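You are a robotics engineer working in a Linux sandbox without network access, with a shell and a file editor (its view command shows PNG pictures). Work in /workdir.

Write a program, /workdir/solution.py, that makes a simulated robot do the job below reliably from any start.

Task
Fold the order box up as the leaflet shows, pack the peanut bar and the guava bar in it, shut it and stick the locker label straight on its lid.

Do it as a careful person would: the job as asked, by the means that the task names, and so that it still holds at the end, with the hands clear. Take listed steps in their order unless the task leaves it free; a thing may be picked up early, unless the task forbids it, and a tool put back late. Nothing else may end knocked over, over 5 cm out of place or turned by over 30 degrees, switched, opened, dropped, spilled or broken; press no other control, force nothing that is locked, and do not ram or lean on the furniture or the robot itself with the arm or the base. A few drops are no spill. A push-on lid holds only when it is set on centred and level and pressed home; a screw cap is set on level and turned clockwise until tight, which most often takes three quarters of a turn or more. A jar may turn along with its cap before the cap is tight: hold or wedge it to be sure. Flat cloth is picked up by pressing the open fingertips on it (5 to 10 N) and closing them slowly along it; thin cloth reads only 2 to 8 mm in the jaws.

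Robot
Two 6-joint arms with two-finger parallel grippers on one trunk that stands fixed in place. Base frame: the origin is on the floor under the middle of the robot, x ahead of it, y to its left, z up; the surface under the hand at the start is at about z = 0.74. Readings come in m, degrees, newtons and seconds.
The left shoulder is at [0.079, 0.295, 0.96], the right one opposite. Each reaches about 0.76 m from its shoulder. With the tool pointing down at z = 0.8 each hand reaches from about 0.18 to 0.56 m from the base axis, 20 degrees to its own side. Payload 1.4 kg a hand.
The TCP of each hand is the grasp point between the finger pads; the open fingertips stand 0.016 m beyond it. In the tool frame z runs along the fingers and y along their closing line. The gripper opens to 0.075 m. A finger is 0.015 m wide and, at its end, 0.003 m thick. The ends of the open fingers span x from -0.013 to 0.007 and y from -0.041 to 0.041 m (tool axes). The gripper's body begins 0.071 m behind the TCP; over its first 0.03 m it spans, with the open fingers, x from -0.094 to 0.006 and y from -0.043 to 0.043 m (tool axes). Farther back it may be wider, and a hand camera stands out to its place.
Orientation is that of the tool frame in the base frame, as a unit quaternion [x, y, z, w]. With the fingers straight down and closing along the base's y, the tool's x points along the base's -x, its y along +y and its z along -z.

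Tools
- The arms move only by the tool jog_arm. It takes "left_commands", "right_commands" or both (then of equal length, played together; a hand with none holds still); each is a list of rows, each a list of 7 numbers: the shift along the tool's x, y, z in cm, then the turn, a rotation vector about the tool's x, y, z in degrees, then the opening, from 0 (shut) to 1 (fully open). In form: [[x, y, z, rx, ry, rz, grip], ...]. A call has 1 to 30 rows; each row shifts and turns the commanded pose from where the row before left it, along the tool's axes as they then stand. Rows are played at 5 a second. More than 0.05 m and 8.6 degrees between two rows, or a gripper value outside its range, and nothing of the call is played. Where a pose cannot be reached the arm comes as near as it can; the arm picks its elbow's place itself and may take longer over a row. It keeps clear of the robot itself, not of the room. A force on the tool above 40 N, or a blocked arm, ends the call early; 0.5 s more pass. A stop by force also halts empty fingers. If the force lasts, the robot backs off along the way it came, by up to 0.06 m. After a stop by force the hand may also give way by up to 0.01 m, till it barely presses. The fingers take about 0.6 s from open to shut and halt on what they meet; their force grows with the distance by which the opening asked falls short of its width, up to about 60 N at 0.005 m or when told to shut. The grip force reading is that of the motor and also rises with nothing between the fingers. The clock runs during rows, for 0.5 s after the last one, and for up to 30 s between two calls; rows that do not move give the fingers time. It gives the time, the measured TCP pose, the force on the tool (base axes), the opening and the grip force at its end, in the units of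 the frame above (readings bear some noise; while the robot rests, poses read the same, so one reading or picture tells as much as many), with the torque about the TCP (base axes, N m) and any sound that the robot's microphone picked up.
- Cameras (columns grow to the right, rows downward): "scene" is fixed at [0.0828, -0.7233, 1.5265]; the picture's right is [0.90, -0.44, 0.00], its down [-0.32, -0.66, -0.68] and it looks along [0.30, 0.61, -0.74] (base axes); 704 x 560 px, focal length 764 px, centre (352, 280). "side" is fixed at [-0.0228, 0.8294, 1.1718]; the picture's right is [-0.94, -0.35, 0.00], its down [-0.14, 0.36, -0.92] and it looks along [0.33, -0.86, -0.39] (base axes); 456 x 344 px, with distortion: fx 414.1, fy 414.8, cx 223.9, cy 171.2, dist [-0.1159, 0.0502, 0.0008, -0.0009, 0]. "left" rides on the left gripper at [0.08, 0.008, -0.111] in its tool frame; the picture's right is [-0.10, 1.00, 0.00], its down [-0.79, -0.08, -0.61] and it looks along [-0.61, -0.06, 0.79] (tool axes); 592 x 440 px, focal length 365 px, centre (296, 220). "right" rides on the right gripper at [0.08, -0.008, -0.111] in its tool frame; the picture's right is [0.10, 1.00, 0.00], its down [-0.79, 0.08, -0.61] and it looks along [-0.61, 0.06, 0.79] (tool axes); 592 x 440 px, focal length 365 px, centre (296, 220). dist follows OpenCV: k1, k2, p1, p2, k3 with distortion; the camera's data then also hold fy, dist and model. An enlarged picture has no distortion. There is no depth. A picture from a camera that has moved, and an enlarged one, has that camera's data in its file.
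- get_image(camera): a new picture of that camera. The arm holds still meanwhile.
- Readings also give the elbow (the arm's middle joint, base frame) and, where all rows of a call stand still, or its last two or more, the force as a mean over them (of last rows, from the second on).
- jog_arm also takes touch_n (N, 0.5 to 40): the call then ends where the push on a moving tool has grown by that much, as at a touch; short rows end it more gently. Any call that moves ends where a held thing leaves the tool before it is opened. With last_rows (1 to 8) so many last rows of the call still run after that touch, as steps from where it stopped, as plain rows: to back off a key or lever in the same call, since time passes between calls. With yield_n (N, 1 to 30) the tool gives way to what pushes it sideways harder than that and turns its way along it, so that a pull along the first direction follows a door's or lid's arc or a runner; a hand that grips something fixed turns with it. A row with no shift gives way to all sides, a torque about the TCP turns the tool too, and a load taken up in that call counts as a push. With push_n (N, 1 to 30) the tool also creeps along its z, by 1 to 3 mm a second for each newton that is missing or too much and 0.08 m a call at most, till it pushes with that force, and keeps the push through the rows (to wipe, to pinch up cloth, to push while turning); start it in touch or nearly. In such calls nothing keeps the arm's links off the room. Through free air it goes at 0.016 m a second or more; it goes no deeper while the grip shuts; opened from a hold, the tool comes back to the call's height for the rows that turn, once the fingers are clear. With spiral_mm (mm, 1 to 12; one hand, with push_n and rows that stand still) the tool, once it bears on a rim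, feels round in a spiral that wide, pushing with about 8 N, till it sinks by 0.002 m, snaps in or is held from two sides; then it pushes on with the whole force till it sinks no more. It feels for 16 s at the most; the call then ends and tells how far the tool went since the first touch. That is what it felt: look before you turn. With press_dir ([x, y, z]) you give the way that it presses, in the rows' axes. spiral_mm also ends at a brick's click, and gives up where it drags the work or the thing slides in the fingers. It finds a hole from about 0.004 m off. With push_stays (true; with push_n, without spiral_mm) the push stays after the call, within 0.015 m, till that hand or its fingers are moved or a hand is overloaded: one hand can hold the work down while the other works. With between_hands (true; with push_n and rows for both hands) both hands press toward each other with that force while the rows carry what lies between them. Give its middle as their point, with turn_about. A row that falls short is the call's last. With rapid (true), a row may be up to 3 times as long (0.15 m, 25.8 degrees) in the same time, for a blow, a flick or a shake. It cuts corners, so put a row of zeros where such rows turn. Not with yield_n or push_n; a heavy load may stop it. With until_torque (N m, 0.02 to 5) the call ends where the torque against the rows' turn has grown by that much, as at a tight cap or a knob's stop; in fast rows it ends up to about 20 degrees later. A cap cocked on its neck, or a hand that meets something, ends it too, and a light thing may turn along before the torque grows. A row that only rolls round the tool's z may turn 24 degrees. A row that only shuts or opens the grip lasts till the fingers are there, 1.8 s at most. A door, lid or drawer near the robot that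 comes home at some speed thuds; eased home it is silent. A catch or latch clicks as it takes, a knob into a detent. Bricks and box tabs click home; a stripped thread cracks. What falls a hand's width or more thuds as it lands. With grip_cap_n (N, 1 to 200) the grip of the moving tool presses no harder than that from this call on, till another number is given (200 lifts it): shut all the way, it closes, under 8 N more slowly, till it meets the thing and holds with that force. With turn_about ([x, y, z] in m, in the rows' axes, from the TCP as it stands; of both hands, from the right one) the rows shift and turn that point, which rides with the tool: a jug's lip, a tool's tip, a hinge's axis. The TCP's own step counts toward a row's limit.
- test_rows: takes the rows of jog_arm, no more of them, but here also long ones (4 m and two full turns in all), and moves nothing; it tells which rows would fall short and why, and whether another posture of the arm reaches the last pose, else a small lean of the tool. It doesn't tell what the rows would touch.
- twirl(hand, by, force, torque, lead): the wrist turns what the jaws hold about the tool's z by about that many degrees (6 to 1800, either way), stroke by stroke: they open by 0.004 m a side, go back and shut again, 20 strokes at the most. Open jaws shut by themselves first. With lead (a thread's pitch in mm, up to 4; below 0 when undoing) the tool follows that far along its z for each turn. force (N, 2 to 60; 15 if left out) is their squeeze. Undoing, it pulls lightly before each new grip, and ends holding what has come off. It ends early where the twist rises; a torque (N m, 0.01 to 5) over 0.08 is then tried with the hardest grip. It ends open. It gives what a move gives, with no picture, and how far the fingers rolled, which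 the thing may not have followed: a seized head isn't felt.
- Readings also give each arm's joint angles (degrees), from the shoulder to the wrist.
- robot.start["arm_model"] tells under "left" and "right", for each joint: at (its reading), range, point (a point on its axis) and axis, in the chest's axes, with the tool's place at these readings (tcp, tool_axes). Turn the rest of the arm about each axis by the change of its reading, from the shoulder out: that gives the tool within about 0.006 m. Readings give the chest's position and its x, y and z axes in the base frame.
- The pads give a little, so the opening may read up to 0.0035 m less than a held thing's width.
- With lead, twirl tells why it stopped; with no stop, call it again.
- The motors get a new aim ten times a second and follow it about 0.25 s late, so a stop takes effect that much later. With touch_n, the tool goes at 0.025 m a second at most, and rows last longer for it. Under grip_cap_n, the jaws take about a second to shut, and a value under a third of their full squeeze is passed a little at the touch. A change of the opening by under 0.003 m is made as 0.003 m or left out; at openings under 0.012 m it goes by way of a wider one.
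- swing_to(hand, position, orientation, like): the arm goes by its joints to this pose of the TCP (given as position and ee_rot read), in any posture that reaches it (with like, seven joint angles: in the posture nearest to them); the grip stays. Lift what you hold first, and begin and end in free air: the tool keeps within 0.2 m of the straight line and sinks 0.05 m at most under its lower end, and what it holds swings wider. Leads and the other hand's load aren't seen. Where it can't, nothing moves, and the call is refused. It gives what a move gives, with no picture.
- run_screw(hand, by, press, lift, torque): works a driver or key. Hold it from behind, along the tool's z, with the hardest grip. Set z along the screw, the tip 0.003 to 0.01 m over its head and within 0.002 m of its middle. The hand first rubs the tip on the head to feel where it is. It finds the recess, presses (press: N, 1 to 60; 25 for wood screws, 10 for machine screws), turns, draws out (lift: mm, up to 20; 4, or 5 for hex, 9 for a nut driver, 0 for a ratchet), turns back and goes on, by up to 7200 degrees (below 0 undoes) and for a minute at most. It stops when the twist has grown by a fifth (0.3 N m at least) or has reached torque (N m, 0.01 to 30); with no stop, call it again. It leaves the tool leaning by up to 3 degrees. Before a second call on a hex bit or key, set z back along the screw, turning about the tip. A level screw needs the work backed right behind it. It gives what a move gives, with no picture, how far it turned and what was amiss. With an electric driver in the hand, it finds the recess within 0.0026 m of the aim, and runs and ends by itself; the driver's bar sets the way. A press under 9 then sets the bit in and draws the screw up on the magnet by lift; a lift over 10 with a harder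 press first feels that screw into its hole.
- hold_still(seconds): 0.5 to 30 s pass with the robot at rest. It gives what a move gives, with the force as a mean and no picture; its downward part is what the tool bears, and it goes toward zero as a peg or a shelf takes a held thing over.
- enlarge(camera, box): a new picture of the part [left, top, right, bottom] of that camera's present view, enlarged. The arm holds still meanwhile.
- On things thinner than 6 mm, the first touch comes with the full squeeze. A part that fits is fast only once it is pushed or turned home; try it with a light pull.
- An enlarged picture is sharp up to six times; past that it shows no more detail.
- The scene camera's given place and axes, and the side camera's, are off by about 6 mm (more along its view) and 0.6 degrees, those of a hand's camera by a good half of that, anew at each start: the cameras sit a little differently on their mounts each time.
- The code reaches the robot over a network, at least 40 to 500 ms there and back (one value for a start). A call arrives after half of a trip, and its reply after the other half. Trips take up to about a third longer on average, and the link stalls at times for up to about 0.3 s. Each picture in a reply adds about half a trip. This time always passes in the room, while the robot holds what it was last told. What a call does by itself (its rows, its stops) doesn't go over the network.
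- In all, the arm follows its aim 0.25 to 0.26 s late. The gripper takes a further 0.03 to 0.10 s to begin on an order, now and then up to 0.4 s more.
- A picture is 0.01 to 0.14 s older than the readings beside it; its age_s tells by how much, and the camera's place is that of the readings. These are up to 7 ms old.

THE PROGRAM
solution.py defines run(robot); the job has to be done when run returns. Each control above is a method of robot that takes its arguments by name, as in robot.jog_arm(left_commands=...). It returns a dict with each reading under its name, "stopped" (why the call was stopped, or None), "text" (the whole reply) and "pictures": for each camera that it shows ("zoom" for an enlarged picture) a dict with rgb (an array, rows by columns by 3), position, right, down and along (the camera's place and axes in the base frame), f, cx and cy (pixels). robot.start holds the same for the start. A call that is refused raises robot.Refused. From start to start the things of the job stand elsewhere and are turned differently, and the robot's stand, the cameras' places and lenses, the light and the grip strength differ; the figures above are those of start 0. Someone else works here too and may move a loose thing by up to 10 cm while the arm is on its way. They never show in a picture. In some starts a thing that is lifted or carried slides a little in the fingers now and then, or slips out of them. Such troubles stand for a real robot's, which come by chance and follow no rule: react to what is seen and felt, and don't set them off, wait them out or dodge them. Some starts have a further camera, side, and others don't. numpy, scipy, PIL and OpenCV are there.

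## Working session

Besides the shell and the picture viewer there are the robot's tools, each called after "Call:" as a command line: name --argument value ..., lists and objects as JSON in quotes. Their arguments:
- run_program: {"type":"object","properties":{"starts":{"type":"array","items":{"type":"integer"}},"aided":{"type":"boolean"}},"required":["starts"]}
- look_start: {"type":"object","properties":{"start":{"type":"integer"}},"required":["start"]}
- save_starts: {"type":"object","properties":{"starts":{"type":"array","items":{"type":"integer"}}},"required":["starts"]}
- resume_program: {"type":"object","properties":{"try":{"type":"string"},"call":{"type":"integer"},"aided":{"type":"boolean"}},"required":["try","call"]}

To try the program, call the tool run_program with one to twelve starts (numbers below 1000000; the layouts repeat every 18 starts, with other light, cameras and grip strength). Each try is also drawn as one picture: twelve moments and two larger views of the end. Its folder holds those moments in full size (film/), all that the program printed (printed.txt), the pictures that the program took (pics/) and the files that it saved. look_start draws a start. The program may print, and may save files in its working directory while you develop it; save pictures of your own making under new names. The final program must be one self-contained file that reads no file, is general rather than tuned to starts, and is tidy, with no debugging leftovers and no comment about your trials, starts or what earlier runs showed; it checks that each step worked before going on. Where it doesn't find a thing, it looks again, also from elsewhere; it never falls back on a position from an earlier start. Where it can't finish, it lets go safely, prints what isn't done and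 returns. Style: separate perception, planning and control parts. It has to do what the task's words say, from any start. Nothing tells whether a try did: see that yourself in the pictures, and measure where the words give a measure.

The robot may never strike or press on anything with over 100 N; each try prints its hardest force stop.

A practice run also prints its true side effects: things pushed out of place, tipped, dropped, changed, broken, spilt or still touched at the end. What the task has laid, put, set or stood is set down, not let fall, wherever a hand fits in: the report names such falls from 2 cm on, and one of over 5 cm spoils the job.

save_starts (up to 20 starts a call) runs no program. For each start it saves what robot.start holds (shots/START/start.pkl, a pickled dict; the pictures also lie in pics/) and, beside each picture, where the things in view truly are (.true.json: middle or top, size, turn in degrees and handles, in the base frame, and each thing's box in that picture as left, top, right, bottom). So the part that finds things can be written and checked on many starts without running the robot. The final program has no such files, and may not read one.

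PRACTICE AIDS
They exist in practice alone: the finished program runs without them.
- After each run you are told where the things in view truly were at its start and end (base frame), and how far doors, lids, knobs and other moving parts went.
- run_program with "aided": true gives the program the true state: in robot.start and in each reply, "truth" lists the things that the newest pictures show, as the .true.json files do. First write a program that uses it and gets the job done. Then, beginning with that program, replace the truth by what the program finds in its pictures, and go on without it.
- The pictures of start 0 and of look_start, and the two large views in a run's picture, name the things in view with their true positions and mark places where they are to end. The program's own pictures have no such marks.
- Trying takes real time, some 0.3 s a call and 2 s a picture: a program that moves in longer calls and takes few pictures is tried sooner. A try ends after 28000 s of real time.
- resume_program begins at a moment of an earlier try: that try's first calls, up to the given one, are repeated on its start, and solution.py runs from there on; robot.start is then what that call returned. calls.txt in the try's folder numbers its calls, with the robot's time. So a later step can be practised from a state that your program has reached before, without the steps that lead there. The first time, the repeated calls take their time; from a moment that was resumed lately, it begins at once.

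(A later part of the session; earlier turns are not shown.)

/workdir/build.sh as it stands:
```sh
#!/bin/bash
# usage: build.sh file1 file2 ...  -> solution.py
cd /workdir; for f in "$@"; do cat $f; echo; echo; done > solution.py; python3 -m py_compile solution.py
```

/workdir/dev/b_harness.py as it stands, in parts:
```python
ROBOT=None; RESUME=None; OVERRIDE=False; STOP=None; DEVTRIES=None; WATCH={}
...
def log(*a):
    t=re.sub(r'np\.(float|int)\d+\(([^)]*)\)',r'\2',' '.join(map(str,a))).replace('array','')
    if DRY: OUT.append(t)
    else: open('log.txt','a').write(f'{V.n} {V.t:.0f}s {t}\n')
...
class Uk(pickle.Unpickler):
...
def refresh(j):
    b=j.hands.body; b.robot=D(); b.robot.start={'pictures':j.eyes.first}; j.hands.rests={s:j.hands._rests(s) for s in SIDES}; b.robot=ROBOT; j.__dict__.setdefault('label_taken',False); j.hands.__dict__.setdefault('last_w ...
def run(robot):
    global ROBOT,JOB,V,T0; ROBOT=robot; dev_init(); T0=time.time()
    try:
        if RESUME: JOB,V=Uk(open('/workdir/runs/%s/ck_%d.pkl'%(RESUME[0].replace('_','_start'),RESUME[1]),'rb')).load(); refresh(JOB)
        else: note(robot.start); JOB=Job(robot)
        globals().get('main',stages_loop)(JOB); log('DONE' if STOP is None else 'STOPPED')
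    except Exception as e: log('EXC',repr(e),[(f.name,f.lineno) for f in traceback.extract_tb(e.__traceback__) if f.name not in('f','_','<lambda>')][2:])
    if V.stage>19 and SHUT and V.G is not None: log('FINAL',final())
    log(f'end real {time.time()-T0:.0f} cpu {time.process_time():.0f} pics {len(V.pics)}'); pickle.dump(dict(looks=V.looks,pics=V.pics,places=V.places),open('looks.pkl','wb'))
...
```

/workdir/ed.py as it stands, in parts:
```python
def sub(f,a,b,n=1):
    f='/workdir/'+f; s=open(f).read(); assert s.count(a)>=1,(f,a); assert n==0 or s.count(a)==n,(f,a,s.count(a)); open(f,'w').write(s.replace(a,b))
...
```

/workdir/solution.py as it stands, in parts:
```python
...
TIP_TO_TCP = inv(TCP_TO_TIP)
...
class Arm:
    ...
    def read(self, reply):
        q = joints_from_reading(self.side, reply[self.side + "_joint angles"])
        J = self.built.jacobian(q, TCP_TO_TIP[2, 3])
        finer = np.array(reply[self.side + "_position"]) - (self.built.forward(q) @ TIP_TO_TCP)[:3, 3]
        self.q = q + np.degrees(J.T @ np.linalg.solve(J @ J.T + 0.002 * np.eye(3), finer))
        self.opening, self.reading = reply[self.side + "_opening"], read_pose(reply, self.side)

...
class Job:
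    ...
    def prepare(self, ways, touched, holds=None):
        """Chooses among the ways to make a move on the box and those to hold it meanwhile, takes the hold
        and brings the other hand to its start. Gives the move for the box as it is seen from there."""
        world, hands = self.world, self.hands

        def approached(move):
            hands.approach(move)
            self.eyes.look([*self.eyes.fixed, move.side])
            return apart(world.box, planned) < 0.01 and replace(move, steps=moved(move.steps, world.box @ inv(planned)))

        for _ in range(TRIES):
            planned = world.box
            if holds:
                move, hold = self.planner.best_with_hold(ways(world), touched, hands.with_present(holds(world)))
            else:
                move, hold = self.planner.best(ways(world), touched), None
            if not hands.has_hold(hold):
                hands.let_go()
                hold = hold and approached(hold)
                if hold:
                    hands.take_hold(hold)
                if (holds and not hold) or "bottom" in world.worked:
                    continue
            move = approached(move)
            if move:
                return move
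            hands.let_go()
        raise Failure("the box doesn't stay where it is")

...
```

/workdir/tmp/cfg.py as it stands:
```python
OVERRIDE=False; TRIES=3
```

```bash
cd /workdir; python3 sm.py 099 0 15
```

```text
S55: [0]; edge 0.186 leaflet None; box 281,175,-10.0; regain right -2,-5,-5; cal 1.30 4.0,-0.2,0.9,-0.3,-0.8 -5.9,7.7,1.0,-0.5,-1.2 G 17.6,4.8,0.4; edge 0.194 leaflet 650,228,-9.0; [1]; #71 bar_shifts L c0.4; spot left peanut bar 450,402,35.9 E0.7,2.6,0.5 z-2; spot scene peanut bar 437,418,-0.2 E-0.2,1.4,0.4 z1; box 283,157,-9.9; #88 bar_shifts L c4.0; spot left guava bar 244,500,59.7 E-2.9,2.8,0.3 z-2; spot scene guava bar 554,326,-0.5 E0.2,1.0,0.1 z1; #106 slide_blank L c0.6; #106 beside R c0.7; box 336,127,13.3; #116 bar_shifts L c0.9; spot left guava bar 558,325,-0.5 E4.5,0.3,0.1 z-1; regain left -6,-2,-6; spot scene guava bar 549,328,-0.4 E0.1,1.2,0.2 z1; #138 bar_shifts L c0.9; spot left guava bar 551,328,-0.2 E2.7,1.5,0.5 z-2; regain left -4,-2,-5; spot scene guava bar 548,330,-0.4 E0.6,1.1,0.2 z1; #158 bar_shifts L c0.9; spot left guava bar 550,329,-0.1 E2.5,0.9,0.5 z-1; regain left -6,-0,-6; spot scene guava bar 551,329,-0.6 E-0.1,0.6,0.0 z1; #179 first_folds R c2.9 margin5; TILT8 bottom=8; TILT34 bottom=34 front=51; box 353,112,3.9 bottom=0 front=46 back=30?; [2]; #215 front_wall_folds R c1.0; front=140 lfe=-10 rfe=-10; front=144 lfe=-20 rfe=-20; front=147 lfe=-28 rfe=-28; lfe=-34 rfe=-34; front=89 lfe=-20 rfe=-20; [3]; #255 back_wall_folds L c4.2 lw:4@3; back=140 lbe=-7 rbe=-7; back=144 lbe=-17 rbe=-17; back=147 lbe=-24 rbe=-24; back=88? lbe=-13 rbe=-15?; [4]; #292 box_returns L c0.0; box 384,107,0.5; #307 ear_folds L c0.7; regain right -3,-6,-1; back=74? lbe=84; [5]; #337 ear_folds L c0.2; lw=-3?; box 392,103,-3.9 front=74 lfe=103 lw=0; [6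]; #367 ear_folds R c1.1; box 389,104,-4.7 back=69? rbe=85?; [7]; #395 ear_folds R c1.6; front=79 rfe=91?; [8]; [9]; [10]; [11]; [12]; #424 side_lifts L c0.1; lo=24; #444 front_wall_folds L c0.1; front=87; #461 back_wall_folds L c3.4; regain right -3,-4,-3; back=89?; #481 side_rolls L c2.3 tuck:-1@13; lw=-3?; stopped in row 13 (left hand): the held thing left the tool; regain left 1,-3,-0; regain right -0,-1,1; front=89 back=87? lfe=90(!105) lbe=90 lw=0 lo=90 lt=75 li=104; #508 top_presses L 10 c0.5; lfe=90(!105); heard: click, click; box 391,105,-4.6 back=88? lfe=90(!102) lbe=90(!102) lt=90 li=90; [13]; #521 side_lifts R c4.3 feeder:7@12; ro=26?; #548 side_rolls R c0.9; stopped in row 13 (right hand): the held thing left the tool; regain right 2,2,-4; regain left 2,2,-1; box 388,105,-5.3 ro=90? rt=75? ri=105?; #581 top_presses R 10 c0.5; rbe=90(!84) rt=78 ri=101; heard: click, click; rfe=74? rbe=99? rt=72? ri=107?; [14]; spot scene peanut bar 437,418,-0.3 E-0.2,1.4,0.4 z1; spot scene guava bar 551,329,-0.6 E-0.1,0.6,0.0 z1; #596 bar_packs L c1.8 rt:4@11 ri:3@11; spot left peanut bar 439,418,-0.0 E1.7,1.2,0.6 z-1; regain left -5,1,-4; rfe=90 rbe=90 rt=88 ri=91; in box True 2,-31,9 yaw -1 tilt 0; [15]; spot scene guava bar 551,329,-0.6 E-0.0,0.6,0.0 z1; #617 bar_packs L c1.9 lt:4@11 li:3@11; spot left guava bar 554,328,-0.4 E2.1,-0.4,0.3 z-3; regain left -6,3,-4; in box True -2,34,9 yaw -1 tilt 0; **19@908 the tuck flap isn't inside the front wall; **19@931 the tuck flap isn't inside the front wall; **19@931 EXC; 1607s real 2866 cpu 107 pics 401
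S57: [0]; spot scene label None; spot side label None; spot right label None; edge 0.146 leaflet 710,144,6.0; box 374,93,-17.6; shot failed ('right', -20, (10, 5), 0.17) 651.48,0.94; cal 0.97 -0.0,0.9,0.8,-0.0,-0.6 6.8,1.0,-3.3,-0.0,-0.5 G 0.3,0.3,0.1; spot scene label None; spot side label 466,-291,37.6 E1.2,-3.4,-0.6 z0; edge 0.190 leaflet 700,132,6.0; [1]; #67 first_folds L c1.0; box 367,88,-17.6 rfe=-26?; rfe=-0; TILT8 bottom=8; TILT34 bottom=34 front=51; box 373,65,-4.1 bottom=0 front=46? back=30?; [2]; #102 front_wall_folds R c0.3; front=139 lfe=-8 rfe=-8; front=143 lfe=-18 rfe=-18; front=146 lfe=-25 rfe=-25; front=87? lfe=-13 rfe=-13; [3]; #137 back_wall_folds R c3.5; back=140(!134) lid=2(!8) lbe=-7(!13) rbe=-7(!-2); back=145(!138) lid=2(!9) lbe=-18(!-12) rbe=-18(!-11); back=149(!143) lid=2(!10) lbe=-28(!-18) rbe=-28(!-19); back=152 lbe=-41(!-35) rbe=-41(!-28); front=84? back=93? lbe=-32? rbe=-30; [4]; #179 ear_folds L c1.0; front=82; back=78? lbe=90; [5]; #209 ear_folds L c0.4; box 371,65,-3.6; box 387,52,-14.1 front=88? back=81? lfe=11 lw=-4?; #242 box_returns L c0.0; lw=0; box 379,74,-0.6; #259 ear_folds L c0.8; lw=-3?; front=77? lfe=93 lw=0; [6]; #288 ear_folds R c2.3; regain right -2,-3,-6; front=79?; front=77? back=76? rbe=86?; [7]; #321 ear_folds R c1.4; front=79? rfe=89?; [8]; [9]; [10]; [11]; [12]; #349 side_lifts L c0.2; lo=24; #370 front_wall_folds L c0.2; lw=-3?; front=87? lw=0; #387 back_wall_folds R c2.5; regain left -5,4,-5; lw=-3?; back=92? lw=0; #406 side_rolls L c9.0 tuck:-10@15 lid:4@9 lw:3@9 ARM:18@12; lw=-3?; box 381,74,0.0; stopped in row 13 (left hand): the held thing left the tool; regain left -1,-3,-6; regain right -2,-2,2; back=83? lfe=90 lw=4(!-2) lo=90 lt=70 li=108; #433 top_presses L 10 c0.5; heard: click, click; back=88? lid=-1? lfe=90(!100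) lbe=90(!101) lt=88 li=91; [13]; #446 side_lifts R c2.3; box 382,76,-0.2 ro=24; #473 side_rolls R c2.9 ARM:15@11; li=94; heard: click, click; stopped in row 13 (right hand): the held thing left the tool; regain right 1,5,2; regain left -1,3,-3; lt=86 rbe=81? ro=90 rt=82 ri=107?; #506 top_presses R 10 c0.5; front=89 lw=1? li=90? rbe=90(!84) ri=98; lw=4 li=94 rt=91(!69) ri=109?; [14]; spot scene peanut bar 353,494,-36.7 E-0.8,0.5,0.2 z0; spot scene guava bar 563,325,80.2 E0.2,0.7,0.1 z1; #521 bar_packs L c1.8 rt:4@11 ri:3@11; spot left peanut bar 355,493,-36.8 E1.3,-0.0,0.1 z-1; li=90? ri=88; in box True 3,-30,9 yaw -0 tilt 0; [15]; spot scene guava bar 563,325,80.2 E0.2,0.7,0.1 z1; #542 bar_packs L c1.8 lt:4@11 li:3@11; spot left guava bar 564,330,80.1 E1.7,5.3,-0.1 z-1; regain left -5,1,-4; li=94; in box True 1,33,9 yaw -1 tilt 0; DONE; FINAL label 2,-1,57 yaw 0 tilt 2 lw=95 lt=85 li=94; 1349s real 2406 cpu 105 pics 329
S58: [0]; spot scene peanut bar None; spot scene guava bar None; edge 0.238 leaflet None; box 367,61,-6.3; cal 1.17 10.1,-2.6,0.7,-0.3,-0.4 -13.1,0.0,0.1,-0.4,-0.3 G 4.6,1.9,0.3; edge 0.248 leaflet 720,12,15.0; [1]; #69 bar_shifts L c0.5; spot left guava bar 324,312,15.7 E1.5,1.6,0.3 z-2; spot scene guava bar 406,359,-0.1 E-0.2,0.8,0.6 z0; box 370,67,-5.9; #86 slide_blank L c0.5; #86 beside R c0.6; box 400,39,-7.8; #96 first_folds L c2.4 ARM:17@25; TILT8 bottom=8; box 401,41,-7.8 TILT34 bottom=34 front=50; box 379,30,-1.5 bottom=0 front=46 back=29?; [2]; #133 front_wall_folds R c0.3; front=139 lfe=-9 rfe=-9; front=143 lfe=-18 rfe=-18; front=147 lfe=-28 rfe=-28; front=88 lfe=-14 rfe=-14; [3]; #168 back_wall_folds L c5.3 lw:4@2; back=139 lbe=-6(!1) rbe=-6; back=142 lbe=-12 rbe=-12; back=144 lbe=-18 rbe=-18; back=147 lbe=-24 rbe=-24; back=86? lid=3? lbe=-11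 rbe=-12?; [4]; #216 ear_folds L c0.6; lbe=-14?; lbe=-11; box 364,29,3.0 lbe=27; #250 ear_folds L c0.7; back=72? lbe=87; [5]; #278 ear_folds L c0.7; box 375,24,-3.4 lfe=9; #310 ear_folds L c0.2; front=80? lfe=93; [6]; #338 ear_folds R c4.4 feeder:2@1; box 374,25,-4.1 rbe=86; [7]; #369 ear_folds R c0.5; rfe=93; [8]; [9]; [10]; [11]; [12]; #398 side_lifts L c0.2; lo=24; #419 front_wall_folds L c0.2; front=84?; #436 front_wall_folds L c0.2; regain right 1,-5,-3; front=87?; #455 back_wall_folds L c5.0; regain left -5,-1,-3; back=87?; #475 side_rolls L c3.9 ARM:21@12; box 376,26,-4.0; stopped in row 13 (left hand): the held thing left the tool; regain left 0,-2,-1; regain right 2,-1,2; heard: click, click; lfe=90 lbe=102? lo=90 lt=81 li=98; #502 top_presses L 10 c0.5; lbe=90(!103); lt=90 li=90; [13]; #515 side_lifts R c0.7; ro=23; #541 side_rolls R c2.8 ARM:12@11; box 377,28,-4.5; stopped in row 13 (right hand): the held thing left the tool; regain right 3,4,-2; regain left -0,1,-1; front=89? rfe=90(!80) rbe=90(!80) ro=90 rt=70 ri=107; #574 top_presses R 10 c0.5; rfe=90(!81) rbe=90(!82); front=86? rfe=90(!80); **13@588 the tabs didn't click into their slots; rfe=90(!79); #592 side_rolls R c2.7 ARM:13@8; front=88 rfe=79?; rbe=81?; box 378,32,-5.0 rfe=90(!81) rbe=90(!79) rt=80 ri=99; #621 top_presses R 18 c0.9; rbe=90(!82); heard: click, click; back=89? rfe=90(!80) rbe=90(!81) rt=89(!74) ri=91(!106); [14]; spot scene peanut bar 584,357,33.8 E0.9,1.0,0.4 z1; spot scene guava bar 406,359,-0.1 E-0.2,0.8,0.5 z1; #637 bar_packs L c1.9 rt:4@11 ri:3@11; spot left peanut bar 585,360,34.1 E2.2,3.6,0.8 z-1; regain left -4,1,-5; in box True 2,-30,9 yaw -1 tilt 0; [15]; spot scene guava bar 406,359,-0.1 E-0.2,0.8,0.5 z1; #658 bar_packs L c1.8 lt:4@11 li:3@11; spot left guava bar 407,359,0.0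 E1.0,1.2,0.7 z-1; in box True -2,33,9 yaw -1 tilt 0; DONE; FINAL label 1,-2,57 yaw 0 tilt 2 lw=93 rw=93; 1400s real 2521 cpu 111 pics 376
S60: [0]; spot scene label None; spot side label None; spot right label None; spot right label None; spot right label None; spot right label None; spot right label None; spot right label None; spot right label None; edge 0.168 leaflet 690,108,-21.0; box 387,42,8.7; shot failed ('right', -20, (10, 5), 0.17) 707.44,0.97; regain right -5,-2,-3; cal 1.10 -1.0,-0.9,-0.6,-0.2,-0.6 9.2,-6.6,-3.0,0.2,-0.9 G -4.0,-2.8,-0.6; spot scene label None; spot side label None; edge 0.184 leaflet 660,36,-18.0; [1]; #96 bar_shifts L c1.7; spot left peanut bar 290,337,-31.6 E-0.3,-0.8,0.0 z-1; spot scene peanut bar 524,268,-0.4 E-1.4,1.5,0.2 z1; box 379,61,8.4; #114 slide_blank L c0.6; #114 beside R c0.6; box 369,86,-5.5; #124 first_folds L c3.0; TILT8 bottom=8; TILT34 bottom=34 front=51; box 369,85,-2.9 bottom=0 front=46? back=28?; [2]; #161 front_wall_folds L c0.3 margin8; front=137 lfe=-5 rfe=-5; front=140 lfe=-10 rfe=-10; front=142 lfe=-16 rfe=-16; front=146 lfe=-25(!-4) rfe=-25(!-20); front=149 lfe=-37(!-15) rfe=-37(!-27); front=150(!145) lfe=-38(!-5) rfe=-40(!-33); front=150(!142) lfe=-38(!-23) rfe=-42(!-30); front=150(!142) lfe=-38(!-23) rfe=-42(!-30); front=150(!141) lfe=-38(!-20) rfe=-42(!-29); front=89? lfe=-20 rfe=-22?; [3]; #228 back_wall_folds R c7.8 leaflet:7@1 rw:4@2; back=140 lbe=-8 rbe=-8; back=145 lbe=-19 rbe=-19(!-12); back=149 lbe=-28 rbe=-28(!-20); back=88? lbe=-15 rbe=-16?; [4]; #268 ear_folds L c2.4; lfe=-23? lbe=-18?; lbe=-15; back=73? lfe=-20 lbe=84; [5]; #297 ear_folds L c0.6; front=82? lfe=93; [6]; #326 ear_folds R c1.1; box 366,86,-4.2 back=75? rbe=87?; [7]; #357 box_returns L c0.0; box 385,89,-1.1; #373 ear_folds R c0.8 margin6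; rfe=91?; [8]; #403 ear_folds L c0.4; front=83; [9]; [10]; [11]; [12]; #426 side_lifts L c0.2; lo=22 lt=8; #446 front_wall_folds L c0.2; lo=25? lt=1?; lo=22; front=85? lt=8; #463 front_wall_folds L c0.2; lo=25? lt=2?; lo=22; front=90? lt=8; #480 back_wall_folds L c1.6; lt=3?; box 388,92,-1.1 lbe=87? li=3?; back=88? lt=8; #497 side_rolls L c1.9 tuck:2@14; regain right -4,-3,-4; lbe=84? lt=4?; lt=8; stopped in row 12 (right hand): the force on the tool passed; regain left -3,-7,-7; regain right -1,2,2; **12@514 stopped in row 12 (right hand): limit at 40 N ; box 389,82,0.3 lfe=89 lbe=85(!76) lo=52 lt=58 li=60; #525 side_rolls L c1.9; lbe=75? lt=52? li=66?; lt=58 li=60; back=81? lfe=94 lbe=89 lo=32 lt=81(!13) li=101(!0); **12@550 the side wall sprang back; lt=81(!13) li=101(!0); #554 back_wall_folds L c1.0; lo=23? lt=14? li=1?; box 391,83,0.3; front=88? back=88? lbe=96 lo=34 lt=84(!10) li=98(!1); #571 side_rolls L c2.3 tuck:5@13; lo=31? lt=14? li=1?; lfe=97? lo=34(!28) lt=84(!16) li=98(!1); box 393,84,0.5 back=80? lfe=94 lbe=89 lo=31 lt=81(!13) li=101(!0); **12@596 the side wall sprang back; **12@596 EXC; 1141s real 1855 cpu 91 pics 299
S62: [0]; spot scene peanut bar None; edge 0.178 leaflet 600,36,6.0; box 262,39,-7.3; front=62? lfe=-0(!-11); cal 1.20 -12.8,1.4,0.8,-0.2,-0.4 18.7,-2.4,-2.5,-0.1,-1.1 G 3.1,1.2,0.0; spot scene peanut bar None; edge 0.174 leaflet 600,36,6.0; [1]; [2]; why -32 left (0, (-12, 0), 40) step 1 -61,8,53,23,9,-54 own 6 -23; why -37 left (0, (-12, 0), -40) step 10 -67,16,29,40,10,-60 own 1 -28; **2@64 no arm reaches there; box 258,41,-7.0 front=0?; why -59 left (30, (-12, 25), 40) step 1 -48,13,83,-31,-11,-73 own 1 -51; why -59 left (0, (-12, 0), 40) step 1 -66,14,58,12,10,-59 own 1 -51; **2@68 no arm reaches there; why -59 left (30, (-12, 25), 40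) step 1 -48,13,83,-31,-11,-73 own 1 -51; why -59 left (0, (-12, 0), 40) step 1 -66,14,58,12,10,-59 own 1 -51; **2@72 no arm reaches there; **2@72 EXC; 81s real 131 cpu 13 pics 52
S65: [0]; edge 0.294 leaflet 810,96,0.0; shot failed ('left', -20, (10, 5), 0.17) 354.12,0.95; shot failed ('left', -50, (20, 0), 0.03) 268.68,0.88; box 454,101,-33.6; shot failed ('right', -20, (10, 5), 0.17) 829.33,0.97; shot failed ('right', -50, (20, 0), 0.03) 209.30,0.87; cal 1.51 2.9,5.4,-2.1,0.1,-0.5 9.3,-0.1,-6.1,0.5,-0.7 G -7.0,1.2,0.2; edge 0.280 leaflet 800,84,0.0; [1]; #52 first_folds L c0.6; box 441,88,-33.7; TILT7 bottom=7; TILT35 bottom=35 front=49; box 381,94,-5.4 bottom=0 front=46? back=29?; [2]; #87 front_wall_folds L c0.1; front=137 lfe=-4 rfe=-4; front=140 lfe=-11 rfe=-11; front=144 lfe=-21 rfe=-21; front=147 lfe=-28 rfe=-28; front=87? lfe=-13 rfe=-13; [3]; #127 back_wall_folds R c3.3; back=141(!136) lid=2(!8) lbe=-9(!-3) rbe=-9; back=146(!140) lid=2(!10) lbe=-21(!-13) rfe=-11? rbe=-21(!-5); back=150(!145) lid=2(!9) lbe=-34(!-29) rbe=-34(!-26); front=82 back=156 lid=-4(!2) lbe=-55 rbe=-55(!-46); front=78? back=96? lid=1? lbe=-36? rfe=-13 rbe=-36; [4]; #169 ear_folds L c5.9; back=91; front=75? back=80? lbe=86?; [5]; #198 ear_folds L c0.2; box 397,78,-16.3 front=87? lfe=11; #230 box_returns L c0.0; box 383,104,0.1; #246 ear_folds L c0.7; front=85; front=79? lfe=92; [6]; #273 ear_folds R c1.4; back=76? rbe=83?; [7]; #302 ear_folds R c1.3; rfe=87?; [8]; [9]; [10]; #330 ear_folds R c0.7; rbe=87; [11]; [12]; #353 side_lifts L c0.2; lo=25; #373 front_wall_folds L c0.2; front=86?; #390 back_wall_folds R c1.5; back=92?; #407 side_rolls L c6.0 lw:5@9 tuck:-8@14; box 386,106,0.5; heard: click, click; lbe=97? lo=90 lt=81 li=98; #432 top_presses L 10 c0.6; front=88 lbe=90(!97); lbe=98? lt=90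 li=89; [13]; #445 side_lifts R c3.2 feeder:6@12; lbe=90; regain right -3,-1,-5; ro=24; #474 side_rolls R c7.9 feeder:2@1; stopped in row 15 (right hand): the held thing left the tool; regain right -2,6,-6; regain left -1,1,1; heard: click, click; box 387,105,0.3 rbe=81? ro=90 rt=80 ri=99; #508 top_presses R 10 c0.5; rbe=90(!84); rbe=79? rt=90(!75) ri=104?; [14]; spot scene peanut bar 540,401,-35.3 E0.0,0.7,0.5 z0; spot scene guava bar 562,549,52.8 E1.3,1.3,-0.4 z0; #523 bar_packs L c2.1 rt:3@11 ri:3@11; spot left peanut bar 541,399,-35.3 E1.4,-1.8,0.5 z-2; regain left -6,2,-2; rbe=90 ri=89; in box True 1,-31,9 yaw -0 tilt 0; [15]; spot scene guava bar 562,549,52.8 E1.3,1.3,-0.4 z0; #544 bar_packs L c2.0 lt:4@11 li:3@11; spot left guava bar 561,552,52.9 E0.8,4.0,-0.3 z-1; regain left -7,3,-3; rfe=90?; in box True -1,33,9 yaw -0 tilt 0; **18@740 EXC; 1376s real 2519 cpu 95 pics 331
S66: [0]; edge 0.290 leaflet 810,84,-3.0; box 403,139,11.3; shot failed ('right', -20, (10, 5), 0.17) 818.98,0.96; shot failed ('right', -50, (20, 0), 0.03) 235.86,0.92; cal 0.89 4.8,-4.7,-2.4,-0.2,-0.7 -11.0,4.8,1.2,0.4,-0.3 G 7.3,0.2,0.3; edge 0.296 leaflet 810,96,-6.0; [1]; why -90 left ((-45, 0), 0.4399999999999999, -0.33000000000000007) step 5 -66,nan,nan,nan,40,-59 own 2 81; why -90 left ((-45, 0), 0.4399999999999999, -0.30000000000000004) step 5 -65,nan,nan,nan,40,-57 own 2 81; **1@56 no arm reaches there; box 409,138,11.5; why -90 left ((-45, 0), 0.4399999999999999, -0.33000000000000007) step 5 -66,nan,nan,nan,40,-59 own 2 81; why -90 left ((-45, 0), 0.4399999999999999, -0.30000000000000004) step 5 -65,nan,nan,nan,40,-57 own 2 81; **1@60 no arm reaches there; why -90 left ((-45, 0), 0.4399999999999999, -0.33000000000000007) step 5 -66,nan,nan,nan,40,-59 own 2 81; why -90 left ((-45, 0),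 0.4399999999999999, -0.30000000000000004) step 5 -65,nan,nan,nan,40,-57 own 2 81; **1@64 no arm reaches there; **1@64 EXC; 76s real 218 cpu 62 pics 45
S70: [0]; edge 0.146 leaflet 590,36,12.0; shot failed ('left', -50, (20, 0), 0.03) 111.48,0.57; box 242,36,26.7; shot failed ('right', -50, (20, 0), 0.03) 63.48,0.42; cal 1.12 -6.3,1.1,-2.0,-0.2,-0.8 3.0,3.8,-0.9,-0.1,-1.0 G -5.7,4.4,0.7; edge 0.146 leaflet 590,24,12.0; [1]; #59 bar_shifts L c1.4; spot left peanut bar 284,292,-56.2 E2.8,-0.3,-0.9 z-2; spot scene peanut bar 406,477,-0.8 E3.7,0.9,-0.5 z1; box 245,24,26.8; #77 bar_shifts L c0.2; spot left guava bar 424,339,-40.2 E2.8,-1.0,-0.9 z-2; spot scene guava bar 434,360,-0.9 E3.1,0.2,-0.6 z1; #94 slide_blank L c1.0; #94 beside R c0.5; box 318,-41,1.6; #104 slide_blank L c0.5; #104 beside R c0.7; box 323,-7,-19.8; #114 first_folds L c1.9; TILT6 bottom=6; TILT36 bottom=36 front=49; regain left 2,4,6; box 345,16,-6.4 bottom=0 front=45? back=29?; [2]; #152 front_wall_folds L c2.0; front=138 lfe=-6 rfe=-6; front=141 lfe=-14 rfe=-14; front=145 lfe=-23 rfe=-23; front=147 lfe=-28 rfe=-28; front=87? lfe=-13 rfe=-13; [3]; #192 box_returns L c0.0; box 350,27,-1.1 back=27?; #208 back_wall_folds R c8.6 table:4@1 leaflet:4@2; regain right -0,-2,-6; back=142 lbe=-11 lw=-14? rbe=-11; back=146 lbe=-21 rbe=-21; lbe=-26 rbe=-26; back=88? lbe=-14? rbe=-13; [4]; #248 box_returns L c0.0; box 383,39,0.0 front=84? back=85?; #263 ear_folds L c0.6; front=82? back=74? lbe=86?; [5]; #293 ear_folds L c0.2; front=84; box 392,34,-5.8 front=87? lfe=7; front=86?; #325 ear_folds L c0.7; front=88; box 400,25,-11.1 front=81? lfe=74; [6]; #354 box_returns L c0.0; regain left -4,-5,-0; box 382,41,-0.3; #374 ear_folds R c1.1; box 380,41,-1.1 back=71? rbe=89?; [7]; #405 ear_folds R c0.5 margin8; rfe=89?; [8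]; [9]; #433 ear_folds L c0.2; front=78? lfe=94; [10]; [11]; [12]; #457 side_lifts L c0.2; lo=18 lt=13; #478 front_wall_folds L c0.2; lo=22? lt=1?; lo=18(!23); front=87? lt=13; #495 back_wall_folds R c2.4; lo=22? lt=2?; back=88? lo=17 lt=13; #512 side_rolls L c2.6 tuck:5@14 ARM:21@12; regain right -6,-3,-0; lo=21? lt=2?; lo=17 lt=13; lfe=90 lbe=89? lo=90 lt=70 li=109; #539 top_presses L 10 c0.5; lbe=90(!106); lfe=90(!74) lbe=107?; **12@554 the tabs didn't click into their slots; lfe=90(!74); #558 side_rolls L c2.0; regain right -4,-4,-2; lfe=74? lt=72?; lt=70; box 382,40,-1.0 back=87? lfe=90(!75); #584 top_presses L 18 c0.9; lfe=90(!78) lbe=90(!107); lfe=90(!74) lbe=76?; **12@599 the tabs didn't click into their slots; lfe=90(!75); #603 side_rolls L c1.8; lfe=74?; stopped in row 11 (right hand): the force on the tool passed; regain left -10,-11,-8; regain right -0,0,2; **12@617 stopped in row 11 (right hand): limit at 40 N ; **12@617 EXC; 1121s real 1853 cpu 81 pics 292
```

```bash
cd /workdir; for s in 55 57 58 60 65 70; do echo S$s; grep -h "==\| # " runs/099_start$s/log.txt | awk '/== 4 /,/== 8 /' | grep -v "==" | cut -c1-150; done; for s in 55 57 58 65; do echo S$s; grep -h "wing_folds\|lid_shuts\|== 1[789]" runs/099_start$s/log.txt | cut -c1-150; done; grep -h -B3 -A3 "force on the tool" runs/099_start60/log.txt runs/099_start70/log.txt | cut -c1-170
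```

```text
S55
292 507s  # box_returns L (1, 0, 38) c0.0 
307 529s  # ear_folds L (0, 0) c0.7  | hold R (0, -60, 1.5, 90) c0.3 
337 584s  # ear_folds L (0, 0) c0.2  | hold R (0, -60, 1.5, 90) c0.2 
367 640s  # ear_folds R (-15, 0) c1.1  | hold L (10, 190, 1.5, 0) c0.0 
395 698s  # ear_folds R (-15, 8) c1.6  | hold L (10, 190, 1.5, 0) c0.0 
S57
179 322s  # ear_folds L (0, 0) c1.0  | hold R (10, -190, 1.5, 0) c0.3 
209 374s  # ear_folds L (0, 0) c0.4  | hold R (0, -60, 1.5, 90) c0.2 
242 431s  # box_returns L (1, 0, 38) c0.0 
259 458s  # ear_folds L (15, 0) c0.8  | hold R (0, -60, 1.5, 90) c0.2 
288 513s  # ear_folds R (-15, 0) c2.3  | hold L (10, 190, 1.5, 0) c0.0 
321 576s  # ear_folds R (-15, 8) c1.4  | hold L (0, 100, 1.5, 90) c0.2 
S58
216 346s  # ear_folds L (0, 0) c0.6  | hold R (10, -190, 1.5, 0) c0.0 
250 402s  # ear_folds L (0, 8) c0.7  | hold R (10, -190, 1.5, 0) c0.0 
278 458s  # ear_folds L (0, 8) c0.7  | hold R (0, -60, 1.5, 90) c0.2 
310 508s  # ear_folds L (0, 0) c0.2  | hold R (0, -60, 1.5, 90) c0.2 
338 560s  # ear_folds R (-15, 0) c4.4 feeder:2@1 | hold L (10, 190, 1.5, 0) c0.0 
369 617s  # ear_folds R (0, 0) c0.5  | hold L (0, 100, 1.5, 90) c0.2 
S60
268 464s  # ear_folds L (0, 0) c2.4  | hold R (0, -60, 1.5, 90) c0.3 OWN:11@0
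297 522s  # ear_folds L (0, 0) c0.6  | hold R (0, -60, 1.5, 90) c0.2 
326 582s  # ear_folds R (0, 0) c1.1  | hold L (10, 190, 1.5, 0) c0.0 
357 647s  # box_returns L (1, 0, 38) c0.0 
373 670s  # ear_folds R (0, 0) c0.8  margin6 | hold L (0, 100, 1.5, 90) c0.2 
S65
169 309s  # ear_folds L (0, 0) c5.9  | hold R (0, -60, 1.5, 90) c0.3 lid:0@0 rw:0@0
198 366s  # ear_folds L (0, 0) c0.2  | hold R (0, -60, 1.5, 90) c0.2 
230 421s  # box_returns L (1, 0, 38) c0.0 
246 451s  # ear_folds L (-15, 0) c0.7  | hold R (0, -60, 1.5, 90) c0.2 
273 503s  # ear_folds R (0, 0) c1.4  | hold L (10, 190, 1.5, 0) c0.0 
302 563s  # ear_folds R (-15, 8) c1.3  | hold L (0, 100, 1.5, 90) c0.2 
S70
248 422s  # box_returns L (1, 0, 38) c0.0 
263 445s  # ear_folds L (0, 0) c0.6  | hold R (0, -100, 1.5, 90) c0.3 
293 500s  # ear_folds L (0, 0) c0.2  | hold R (0, -60, 1.5, 90) c0.2 
325 556s  # ear_folds L (-15, 0) c0.7  | hold R (0, -60, 1.5, 90) c0.2 
354 614s  # box_returns L (1, 0, 38) c0.0 
374 642s  # ear_folds R (0, 0) c1.1  | hold L (10, 190, 1.5, 0) c0.0 
405 704s  # ear_folds R (0, 0) c0.5  margin8 | hold L (0, 100, 1.5, 90) c0.2 
S55
668 1202s == 17 left wing (real 1969 cpu 86)
668 1202s  # wing_folds L (0, 18) c2.2  margin4 | hold R 38 c0.0 
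709 1265s  # wing_folds L (20, 18) c3.0  margin5 | hold R 38 c0.0 
762 1349s  # wing_folds L (0, 0) c1.3  | hold R 38 c0.0 
790 1398s == 18 right wing (real 2411 cpu 92)
790 1398s  # wing_folds R (0, 18) c2.5  | hold L 46 c0.5 
828 1454s  # wing_folds R (0, 0) c3.6  | hold L 38 c0.0 tuck:5@0
863 1515s == 19 shutting the lid (real 2696 cpu 96)
863 1515s  # lid_shuts L 25 c0.2 
893 1560s  # lid_shuts R 25 c0.2 
917 1591s  # lid_shuts L 15 c0.5 
S57
579 1056s == 17 left wing (real 1803 cpu 95)
579 1056s  # wing_folds L (0, 0) c1.3  | hold R 38 c0.0 
613 1112s == 18 right wing (real 1934 cpu 96)
613 1112s  # wing_folds R (0, 18) c2.6  | hold L 46 c0.5 
647 1167s == 19 shutting the lid (real 2057 cpu 98)
666 1194s  # lid_shuts L 25 c0.3 
S58
689 1155s == 17 left wing (real 2005 cpu 102)
689 1155s  # wing_folds L (0, 0) c1.2  | hold R 38 c0.0 
725 1209s == 18 right wing (real 2136 cpu 104)
725 1209s  # wing_folds R (0, 0) c2.1  | hold L 46 c0.5 
758 1260s == 19 shutting the lid (real 2247 cpu 105)
758 1260s  # lid_shuts L 25 c0.2 
S65
598 1140s == 17 left wing (real 1962 cpu 87)
598 1140s  # wing_folds L (0, 0) c1.2  | hold R 38 c0.0 
634 1202s == 18 right wing (real 2104 cpu 88)
634 1202s  # wing_folds R (0, 18) c2.3  | hold L 38 c0.0 tuck:2@0
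672 1260s  # wing_folds R (20, 18) c3.5  | hold L 38 c0.0 tuck:3@0
711 1323s  # wing_folds R (-20, 18) c3.1  margin8 | hold L 30 c0.5 
499 926s    regain right -4,-3,-4 
503 928s    look 0.93 lbe=84? lt=4?
508 936s    look 0.94 lt=8
512 958s   >> stopped in row 12 (right hand): the force on the tool passed its limit at 40 N (the readings are from after th
513 960s    regain left -3,-7,-7 
514 961s    regain right -1,2,2 
514 961s   FAIL a move ended early: stopped in row 12 (right hand): the force on the tool passed its limit at 40 N (the readings are from after the stop); the commanded p
525 978s    look 0.94 box 389,82,0.3 lfe=89 lbe=85(!76) lo=52 lt=58 li=60
525 978s  # side_rolls L (-1, 24, -10, 34) c1.9  | hold R (12, -93.0, 1.5, 90) c0.5 
529 987s    look 0.93 lbe=75? lt=52? li=66?
--
603 1082s    look 0.89 lfe=90(!75)
603 1082s  # side_rolls L (-1, 24, -10, 45) c1.8  | hold R (25, -93.0, 1.5, 90) c0.5 
607 1093s    look 0.88 lfe=74?
615 1119s   >> stopped in row 11 (right hand): the force on the tool passed its limit at 40 N (the readings are from after th
616 1120s    regain left -10,-11,-8 
617 1121s    regain right -0,0,2 
617 1121s   FAIL a move ended early: stopped in row 11 (right hand): the force on the tool passed its limit at 40 N (the readings are from after the stop); the commanded 
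617 1121s EXC Failure('a move ended early: stopped in row 11 (right hand): the force on the tool passed its limit at 40 N (the readings are from after the stop); the comm
617 1121s end real 1853 cpu 81 pics 292
```

```bash
cd /workdir; cat src/b_model.py src/c0_world.py; cat bd.sh; sed -n 120,212p src/a_geom.py
```

```text
# ----------------------------------------------------------------------------------------------
# The order box: rigid panels on creases. Its frame lies in the middle of the bottom panel,
# with x toward the lid, y to the left and z up.
# ----------------------------------------------------------------------------------------------

CARD = 0.003  # thickness of the board


class Panel:
    """A panel as it lies in the flat blank. Corners are in mm; a third entry marks that the
    edge from that corner on is a crease and not a cut."""

    def __init__(self, parent, pivot, axis, corners, holes=()):
        self.parent = parent
        self.pivot = np.array([pivot[0], pivot[1], 0.0]) / 1000
        self.axis = np.asarray(axis, float)
        self.outline = np.array([[c[0], c[1], 0.0] for c in corners]) / 1000
        self.holes = [np.array([[c[0], c[1], 0.0] for c in hole]) / 1000 for hole in holes]
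        self.edges = np.vstack([self._sample(self.outline, [len(c) == 2 for c in corners], 1.0)]
                               + [self._sample(hole, [True] * len(hole), -1.0) for hole in self.holes])
        self.outward = np.cross(Z, self.axis)

    @staticmethod
    def _sample(loop, is_cut, outward, spacing=0.004):
        """Rows of a point on the edge, the way out of the panel there, and whether the edge is cut."""
        following, rows = np.roll(loop, -1, axis=0), []
        outward *= np.sign(np.cross(loop, following)[:, 2].sum())
        for a, b, cut in zip(loop, following, is_cut):
            count = int(np.linalg.norm(b - a) / spacing + 0.1)
            rows += [[*(a + (i + 0.5) / count * (b - a)), *(outward * np.cross(unit(b - a), Z)), cut] for i in range(count)]
        return rows


def make_panels():
    c = "crease"
    notch = [(-115.3 + 10.5 * np.sin(a), 10.5 * np.cos(a)) for a in np.linspace(0, np.pi, 7)]
    corner = [(255 + 22 * np.sin(a), 55.7 + 22 * np.cos(a)) for a in np.linspace(0, np.pi / 2, 6)]
    slots = [[(a * 18, b * 84.6), (a * 42, b * 84.6), (a * 42, b * 89), (a * 18, b * 89)]
             for a in (1, -1) for b in (1, -1)]
    panels = {
        "bottom": Panel("table", (56.5, 0), Y,
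                        [(56.5, 93.2, c), (-56.5, 93.2, c), (-56.5, -93.2, c), (56.5, -93.2, c)], slots),
        "front": Panel("bottom", (-56.5, 0), Y,
                       [(-56.5, 90, c), (-115.3, 90)] + notch + [(-115.3, -90, c), (-56.5, -90, c)]),
        "back": Panel("table", (56.5, 0), -Y, [(56.5, 90, c), (114.2, 90, c), (114.2, -90, c), (56.5, -90, c)]),
        "lid": Panel("back", (114.2, 0), -Y, [(114.2, 82, c), (223.6, 82, c), (223.6, -82, c), (114.2, -82, c)]),
        "tuck": Panel("lid", (223.6, 0), -Y,
                      [(223.6, 77.7)] + corner + [(u, -v) for u, v in corner[::-1]] + [(223.6, -77.7, c)]),
    }
    ear = [(113, 90), (111.1, 118.2), (96.9, 143), (64, 143), (59.5, 138.4), (59.5, 90, c)]
    wing = [(218.8, 82), (201.5, 131.5), (164, 131.5), (149, 122.8), (137, 113.8), (126.2, 103), (120, 92.4),
            (118, 82, c)]
    inner = [(54.3, 158.1), (51, 215), (41, 215), (39, 218.3), (21, 218.3), (19, 215)]
    inner += [(-u, v) for u, v in inner[:0:-1]] + [(-54.3, 158.1, c)]
    outer = [(58.3, 93.2), (58.3, 151.3, c), (-58.3, 151.3), (-58.3, 93.2, c)]
    top = [(54.5, 151.3), (54.5, 158.1, c), (-54.5, 158.1), (-54.5, 151.3, c)]
    for side, s in SIGN.items():
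        def mirrored(corners, along=1.0):
            return [(along * p[0], s * p[1]) + tuple(p[2:]) for p in corners]
        panels[side + " front ear"] = Panel("front", (0, s * 90), s * X, mirrored(ear, -1.0))
        panels[side + " back ear"] = Panel("back", (0, s * 90), s * X, mirrored(ear))
        panels[side + " wing"] = Panel("lid", (0, s * 82), s * X, mirrored(wing))
        panels[side + " outer"] = Panel("bottom", (0, s * 93.2), s * X, mirrored(outer))
        panels[side + " top"] = Panel(side + " outer", (0, s * 151.3), s * X, mirrored(top))
        panels[side + " inner"] = Panel(side + " top", (0, s * 158.1), s * X, mirrored(inner))
    return panels


PANELS = make_panels()


def side_panels(side):
    return [side + part for part in (" outer", " top", " inner", " front ear", " back ear")]


def bend_range(name):
    """The least and the greatest angle that a crease takes."""
    return {"bottom": (0, 90), "ear": (-70, 112), "outer": (0, 90.5), "top": (0, 95), "inner": (0, 110), "lid": (-14, 91.5),
            "wing": (-90, 165)}.get(name.split()[-1], (0, 165))


def panel_frames(angles, box=np.eye(4)):
    """For each panel, the pose that carries its points in the flat blank to where they are.
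    The bottom's angle, like the back wall's, is that by which it is tipped up about the crease between them."""
    frames = {}
    for name, panel in PANELS.items():
        frames[name] = frames.get(panel.parent, box) @ turn_about(panel.pivot, panel.axis, angles.get(name, 0.0))
    return frames
# ----------------------------------------------------------------------------------------------
# The work place
# ----------------------------------------------------------------------------------------------

BARS = ("peanut bar", "guava bar")
BAR = np.array([0.085, 0.052, 0.017])
FEEDER = np.array([0.143, 0.12, 0.075])  # with the label that stands out from it
LEAFLET_LEAN = 25
SHELF_FRONT, SHELF_TOP = 0.15, 0.894  # both arms stand on this shelf


class Failure(Exception):
    """A step that didn't work or can't be made."""


@dataclass
class Block:
    frame: np.ndarray
    half: np.ndarray
    berth: float = 0.025  # the room that an arm should leave to it
    weight: float = 4.0

    def gaps(self, balls):
        local = np.abs(apply(inv(self.frame).astype(np.float32), balls[0])) - np.float32(self.half)
        x, y, z = np.moveaxis(local, -1, 0)
        outside = np.sqrt(np.maximum(x, 0) ** 2 + np.maximum(y, 0) ** 2 + np.maximum(z, 0) ** 2)
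        return outside + np.minimum(np.maximum(np.maximum(x, y), z), 0) - balls[1]


class World:
    """What is known of the work place."""

    crease_strength = 0.9  # N m for each metre of crease

    def __init__(self):
        self.box = None
        self.angles = dict.fromkeys(PANELS, 0.0)
        self.worked = {}  # the creases that have been bent since they were last seen, with the range of that
        self.fast = set()  # and those that can't move any more
        self.bars = {}  # the poses of those that aren't packed
        self.carried = None
        self.label = None  # its pose on the feeder, with x toward the feeder
        self.leaflet = None
        self.table_edge = None

    def blocks(self):
        """The things that stand in an arm's way, apart from the box."""
        blocks = {name: Block(bar, BAR / 2, 0.012, 2.0) for name, bar in self.bars.items() if name != self.carried}
        if self.label is not None:
            blocks["feeder"] = Block(self.label @ pose(p=(0.048, 0, -FEEDER[2] / 2)), FEEDER / 2)
        if self.leaflet is not None:
            blocks["leaflet"] = Block(self.leaflet @ pose(rot(Y, LEAFLET_LEAN)) @ pose(p=(0.05, 0, 0.15)), np.array([0.05, 0.215, 0.16]))
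        return blocks

    def bend(self, angles):
        for name, angle in angles.items():
            passed = [angle, self.angles[name], *self.worked.get(name, ())]
            self.angles[name], self.worked[name] = angle, (min(passed), max(passed))

    def frames(self, **moved):
        return panel_frames({**self.angles, **moved}, self.box)

    def corners(self):
        return np.vstack([apply(frame, PANELS[name].outline) for name, frame in self.frames().items()])
#!/bin/bash
# dev build: bd.sh "OVERRIDE=True; RESUME=('085',3); STOP=5" [extra.py]
cd /workdir; echo "$1" > tmp/cfg.py; ./build.sh src/*.py dev/*.py tmp/cfg.py $2
python3 - <<P
import glob,re
exec(open('tmp/cfg.py').read())
if 'RESUME' in dir():
    d='runs/'+RESUME[0].replace('_','_start'); print(d[5:],[l.split()[0] for l in open(d+'/log.txt') if f'== {RESUME[1]} ' in l])
P


# ----------------------------------------------------------------------------------------------
# Arm kinematics
# ----------------------------------------------------------------------------------------------

ARM_BASE = {"left": np.array([0.06, 0.3, 0.96]), "right": np.array([0.06, -0.3, 0.96])}
LINKS = np.array([[0, 0, 0], [0.02, 0, 0], [0, 0, 0.264], [0.245, 0, 0.06], [0.074, 0, 0], [0, 0, 0]], float)
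JOINT_AXES = np.array([Z, Y, Y, Y, Z, X])
FLANGE_TO_TIP = pose(np.array([-Z, Y, X]).T, (0.1823, 0.0, -0.044))
TCP_TO_TIP = pose(p=(0.0, 0.0, 0.016))
TIP_TO_TCP = inv(TCP_TO_TIP)
WIDEST = 0.075
FULL_GRIP = 200.0
LINK_MASSES = [(1, 1.47, (0, 0, 0.13)), (2, 0.98, (0.12, 0, 0.054)), (3, 0.47, (0.054, 0, 0.04)),
               (4, 0.4, (0, 0, 0)), (5, 0.7, (0.075, 0, 0))]
JOINT_STIFFNESS = np.array([80.0, 80.0, 80.0, 10.0, 10.0, 10.0])  # N m a radian
JOINT_LOW = np.array([-140.0, -84.0, -84.0, -84.0, -84.0, -114.0])
JOINT_HIGH = np.array([140.0, 114.0, 81.0, 84.0, 84.0, 114.0])


def joints_from_reading(side, reading):
    s = SIGN[side]
    a = reading
    return np.array([-s * a[0], a[1], a[3] - 90, a[4], s * (a[5] - 90), -s * a[6]])


def joints_to_reading(side, q):
    s = SIGN[side]
    return [float(a) for a in (-s * q[0], q[1], 0, q[2] + 90, q[3], 90 + s * q[4], -s * q[5])]


def joint_margin(q):
    """Degrees left to the nearest joint's end; negative where the joints can't be set so."""
    return np.nan_to_num(np.minimum(q - JOINT_LOW, JOINT_HIGH - q).min(axis=-1), nan=-90.0)


class Chain:
    """An arm's links, from its base to the point between its fingertips."""

    def __init__(self, side, misplacement=np.eye(4)):
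        self.side, self.base = side, pose(p=ARM_BASE[side]) @ misplacement

    def frames(self, q):
        """The frames after each of the six joints, and that of the tips."""
        T, frames = self.base, []
        for i, (link, axis) in enumerate(zip(LINKS, JOINT_AXES)):
            T = T @ pose(rot(axis, q[..., i]), link)
            frames.append(T)
        return frames + [T @ FLANGE_TO_TIP]

    def forward(self, q):
        return self.frames(q)[-1]

    def inverse(self, tip):
        """The elbow-up joint angles for tip poses; NaN where they are out of reach."""
        F = inv(self.base) @ tip @ inv(FLANGE_TO_TIP)
        w = F[..., :3, 3]
        yaw = np.arctan2(w[..., 1], w[..., 0])
        M = rot(Z, -np.degrees(yaw)) @ F[..., :3, :3]
        pitch = np.arctan2(-M[..., 2, 0], M[..., 0, 0])
        swing = np.arcsin(np.clip(M[..., 1, 0], -1, 1))
        roll = np.arctan2(-M[..., 1, 2], M[..., 1, 1])
        r = np.hypot(w[..., 0], w[..., 1]) - LINKS[1, 0] - LINKS[4, 0] * np.cos(pitch)
        h = w[..., 2] + LINKS[4, 0] * np.sin(pitch)
        upper, fore = LINKS[2, 2], np.linalg.norm(LINKS[3])
        cosine = (r * r + h * h - upper ** 2 - fore ** 2) / (2 * upper * fore)
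        bend = np.arccos(np.where(np.abs(cosine) > 1, np.nan, cosine))
        shoulder = np.arctan2(r, h) - np.arctan2(fore * np.sin(bend), upper + fore * np.cos(bend))
        elbow = bend - np.arctan2(LINKS[3, 0], LINKS[3, 2])
        return np.degrees(np.stack([yaw, shoulder, elbow, pitch - shoulder - elbow, swing, roll], axis=-1))

    def jacobian(self, q, short=0.0):
        """How a point this far short of the tips moves with each joint's radian."""
        frames = self.frames(q)
        point = apply(frames[-1], -short * Z)
        return np.stack([np.cross(F[..., :3, :3] @ a, point - F[..., :3, 3]) for F, a in zip(frames, JOINT_AXES)], -1)

    def give(self, q):
        """The degrees by which each joint gives for a newton at the fingertips."""
        return np.degrees(self.jacobian(q) / JOINT_STIFFNESS)

    def gravity_torque(self, q):
        frames, torque = self.frames(q), np.zeros(q.shape)
        for link, mass, centre in LINK_MASSES:
            place = apply(frames[link], centre)
            for i in range(link + 1):
                lever, axis = place - frames[i][..., :3, 3], frames[i][..., :3, :3] @ JOINT_AXES[i]
                torque[..., i] += 9.81 * mass * (lever[..., 0] * axis[..., 1] - lever[..., 1] * axis[..., 0])
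        return torque


AS_BUILT = {side: Chain(side) for side in SIDES}  # the arms as the robot itself reckons them
```

```bash
cd /workdir; cp -r src src_old6; python3 - <<'E'
from ed import *
sub('dev/b_harness.py',"""        if RESUME: JOB,V=Uk(open('/workdir/runs/%s/ck_%d.pkl'%(RESUME[0].replace('_','_start'),RESUME[1]),'rb')).load(); refresh(JOB)
""","""        if RESUME:
            C=[(Uk(open('/workdir/runs/%s/ck_%d.pkl'%(r[0].replace('_','_start'),r[1]),'rb')).load(),r) for r in RESUME]
            (JOB,V),r=min(C,key=lambda c:abs(c[0][1].t-robot.start['t'])+100*sum(np.abs((a.reading@TIP_TO_TCP)[:3,3]-robot.start.get(s+'_position',0)).sum() for s,a in c[0][0].hands.arms.items())); refresh(JOB); log('resumed',r,robot.start['t'])
            if len(r)>2: STOP=r[2]
""")
sub('dev/b_harness.py',"global ROBOT,JOB,V,T0;","global ROBOT,JOB,V,T0,STOP;")
E
cat > bd.sh <<'E'
#!/bin/bash
# dev build: bd.sh "OVERRIDE=True; RESUME=[('085_4',3,5),...]" [extra.py]   (run, from stage, stop stage)
cd /workdir; echo "$1" > tmp/cfg.py; ./build.sh src/*.py dev/*.py tmp/cfg.py $2
python3 - <<P
exec(open('tmp/cfg.py').read())
for r in globals().get('RESUME',[]):
    d='runs/'+r[0].replace('_','_start'); print(d[5:],r[1],[l.split()[0] for l in open(d+'/log.txt') if f'== {r[1]} ' in l])
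P
E
./bd.sh "TRIES=1; RESUME=[('099_55',19,20),('099_55',17,18),('099_57',5,6),('099_65',18,19)]; WATCH={19:dict(names=['lid','tuck','front','back'],cams=['scene','side'],min=6,r=.1),17:dict(names=['left wing','lid','back','tuck'],cams=['side'],r=.1),18:dict(names=['right wing','lid','back','tuck'],r=.1),5:dict(names=['left front ear','front'],cams=['side'],r=.1)}"; sed -i 's/for _ in range(TRIES):/for _ in range(4):/' solution.py; cat ed.py sm.py off.py
```

```text
099_start55 19 ['863']
099_start55 17 ['668']
099_start57 5 ['209']
099_start65 18 ['634']
def sub(f,a,b,n=1):
    f='/workdir/'+f; s=open(f).read(); assert s.count(a)>=1,(f,a); assert n==0 or s.count(a)==n,(f,a,s.count(a)); open(f,'w').write(s.replace(a,b))
def cut(f,a,b,new):
    """replace from the start of a up to (not including) b; b=None: to the end"""
    f='/workdir/'+f; s=open(f).read(); assert s.count(a)==1,(f,a,s.count(a)); i=s.index(a); j=len(s) if b is None else s.index(b,i+1); open(f,'w').write(s[:i]+new+s[j:])
# compact log: python3 sm.py 088 [from_stage to_stage] [starts..]
import sys,glob,re
run=sys.argv[1]; a,b=(int(sys.argv[2]),int(sys.argv[3])) if len(sys.argv)>3 else (99,99); S=sys.argv[4:]
for d in sorted(glob.glob(f'/workdir/runs/{run}_start*'),key=lambda d:int(d.split('start')[1])):
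    s=d.split('start')[1]
    if S and s not in S: continue
    st=0; o=[]
    for l in open(d+'/log.txt'):
        n,t,x=l.rstrip().split(' ',2); x=x.strip()
        if x.startswith('=='):
            st=int(x.split()[1])
            if a<=st<=b: o.append(f'[{st}]')
        elif x.startswith(('FAIL','EXC')):
            x=re.sub(r'a move ended early: |\(the readings.*|the force on the tool passed its |; the commanded.*','',x); o.append(f'**{st}@{n} '+(x[:400] if x.startswith('EXC') and 'Failure' not in x else 'EXC' if x.startswith('EXC') else x.split(' [')[0][5:80]))
        elif x.startswith(('DONE','end real','STOPPED','FINAL')): o.append(x.replace('end real',t+' real'))
        elif a<=st<=b:
            if x.startswith('look'): x=x[9:].strip() if float(x[5:9])>.6 else x
            elif x.startswith('#'): x=re.sub(r' \(.*?\) c',' c',x); x=re.sub(r' +',' ',x.split('| hold')[0][1:].strip()); x=f'#{n} '+x
            elif x.startswith('>>'): x=x[3:].split(';')[0][:60]
            if x: o.append(x)
    print(f'S{s}:','; '.join(o))
# offline: python3 off.py script.py  (runs script inside the namespace of the current sources)
import sys,os,types,glob; src=open(sys.argv[1]).read() if len(sys.argv)>1 and sys.argv[1]!='-' else sys.stdin.read(); os.chdir('/workdir/tmp'); sys.path.insert(0,'/workdir')
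m=types.ModuleType('sol'); sys.modules['sol']=m; G=m.__dict__
for f in sorted(glob.glob('/workdir/src/*.py'))+sorted(glob.glob('/workdir/dev/*.py')): exec(compile(open(f).read(),f,'exec'),G)
G['DRY']=True; G['ROBOT']=object(); G['ARGS']=sys.argv[2:]; exec(src,G)
```

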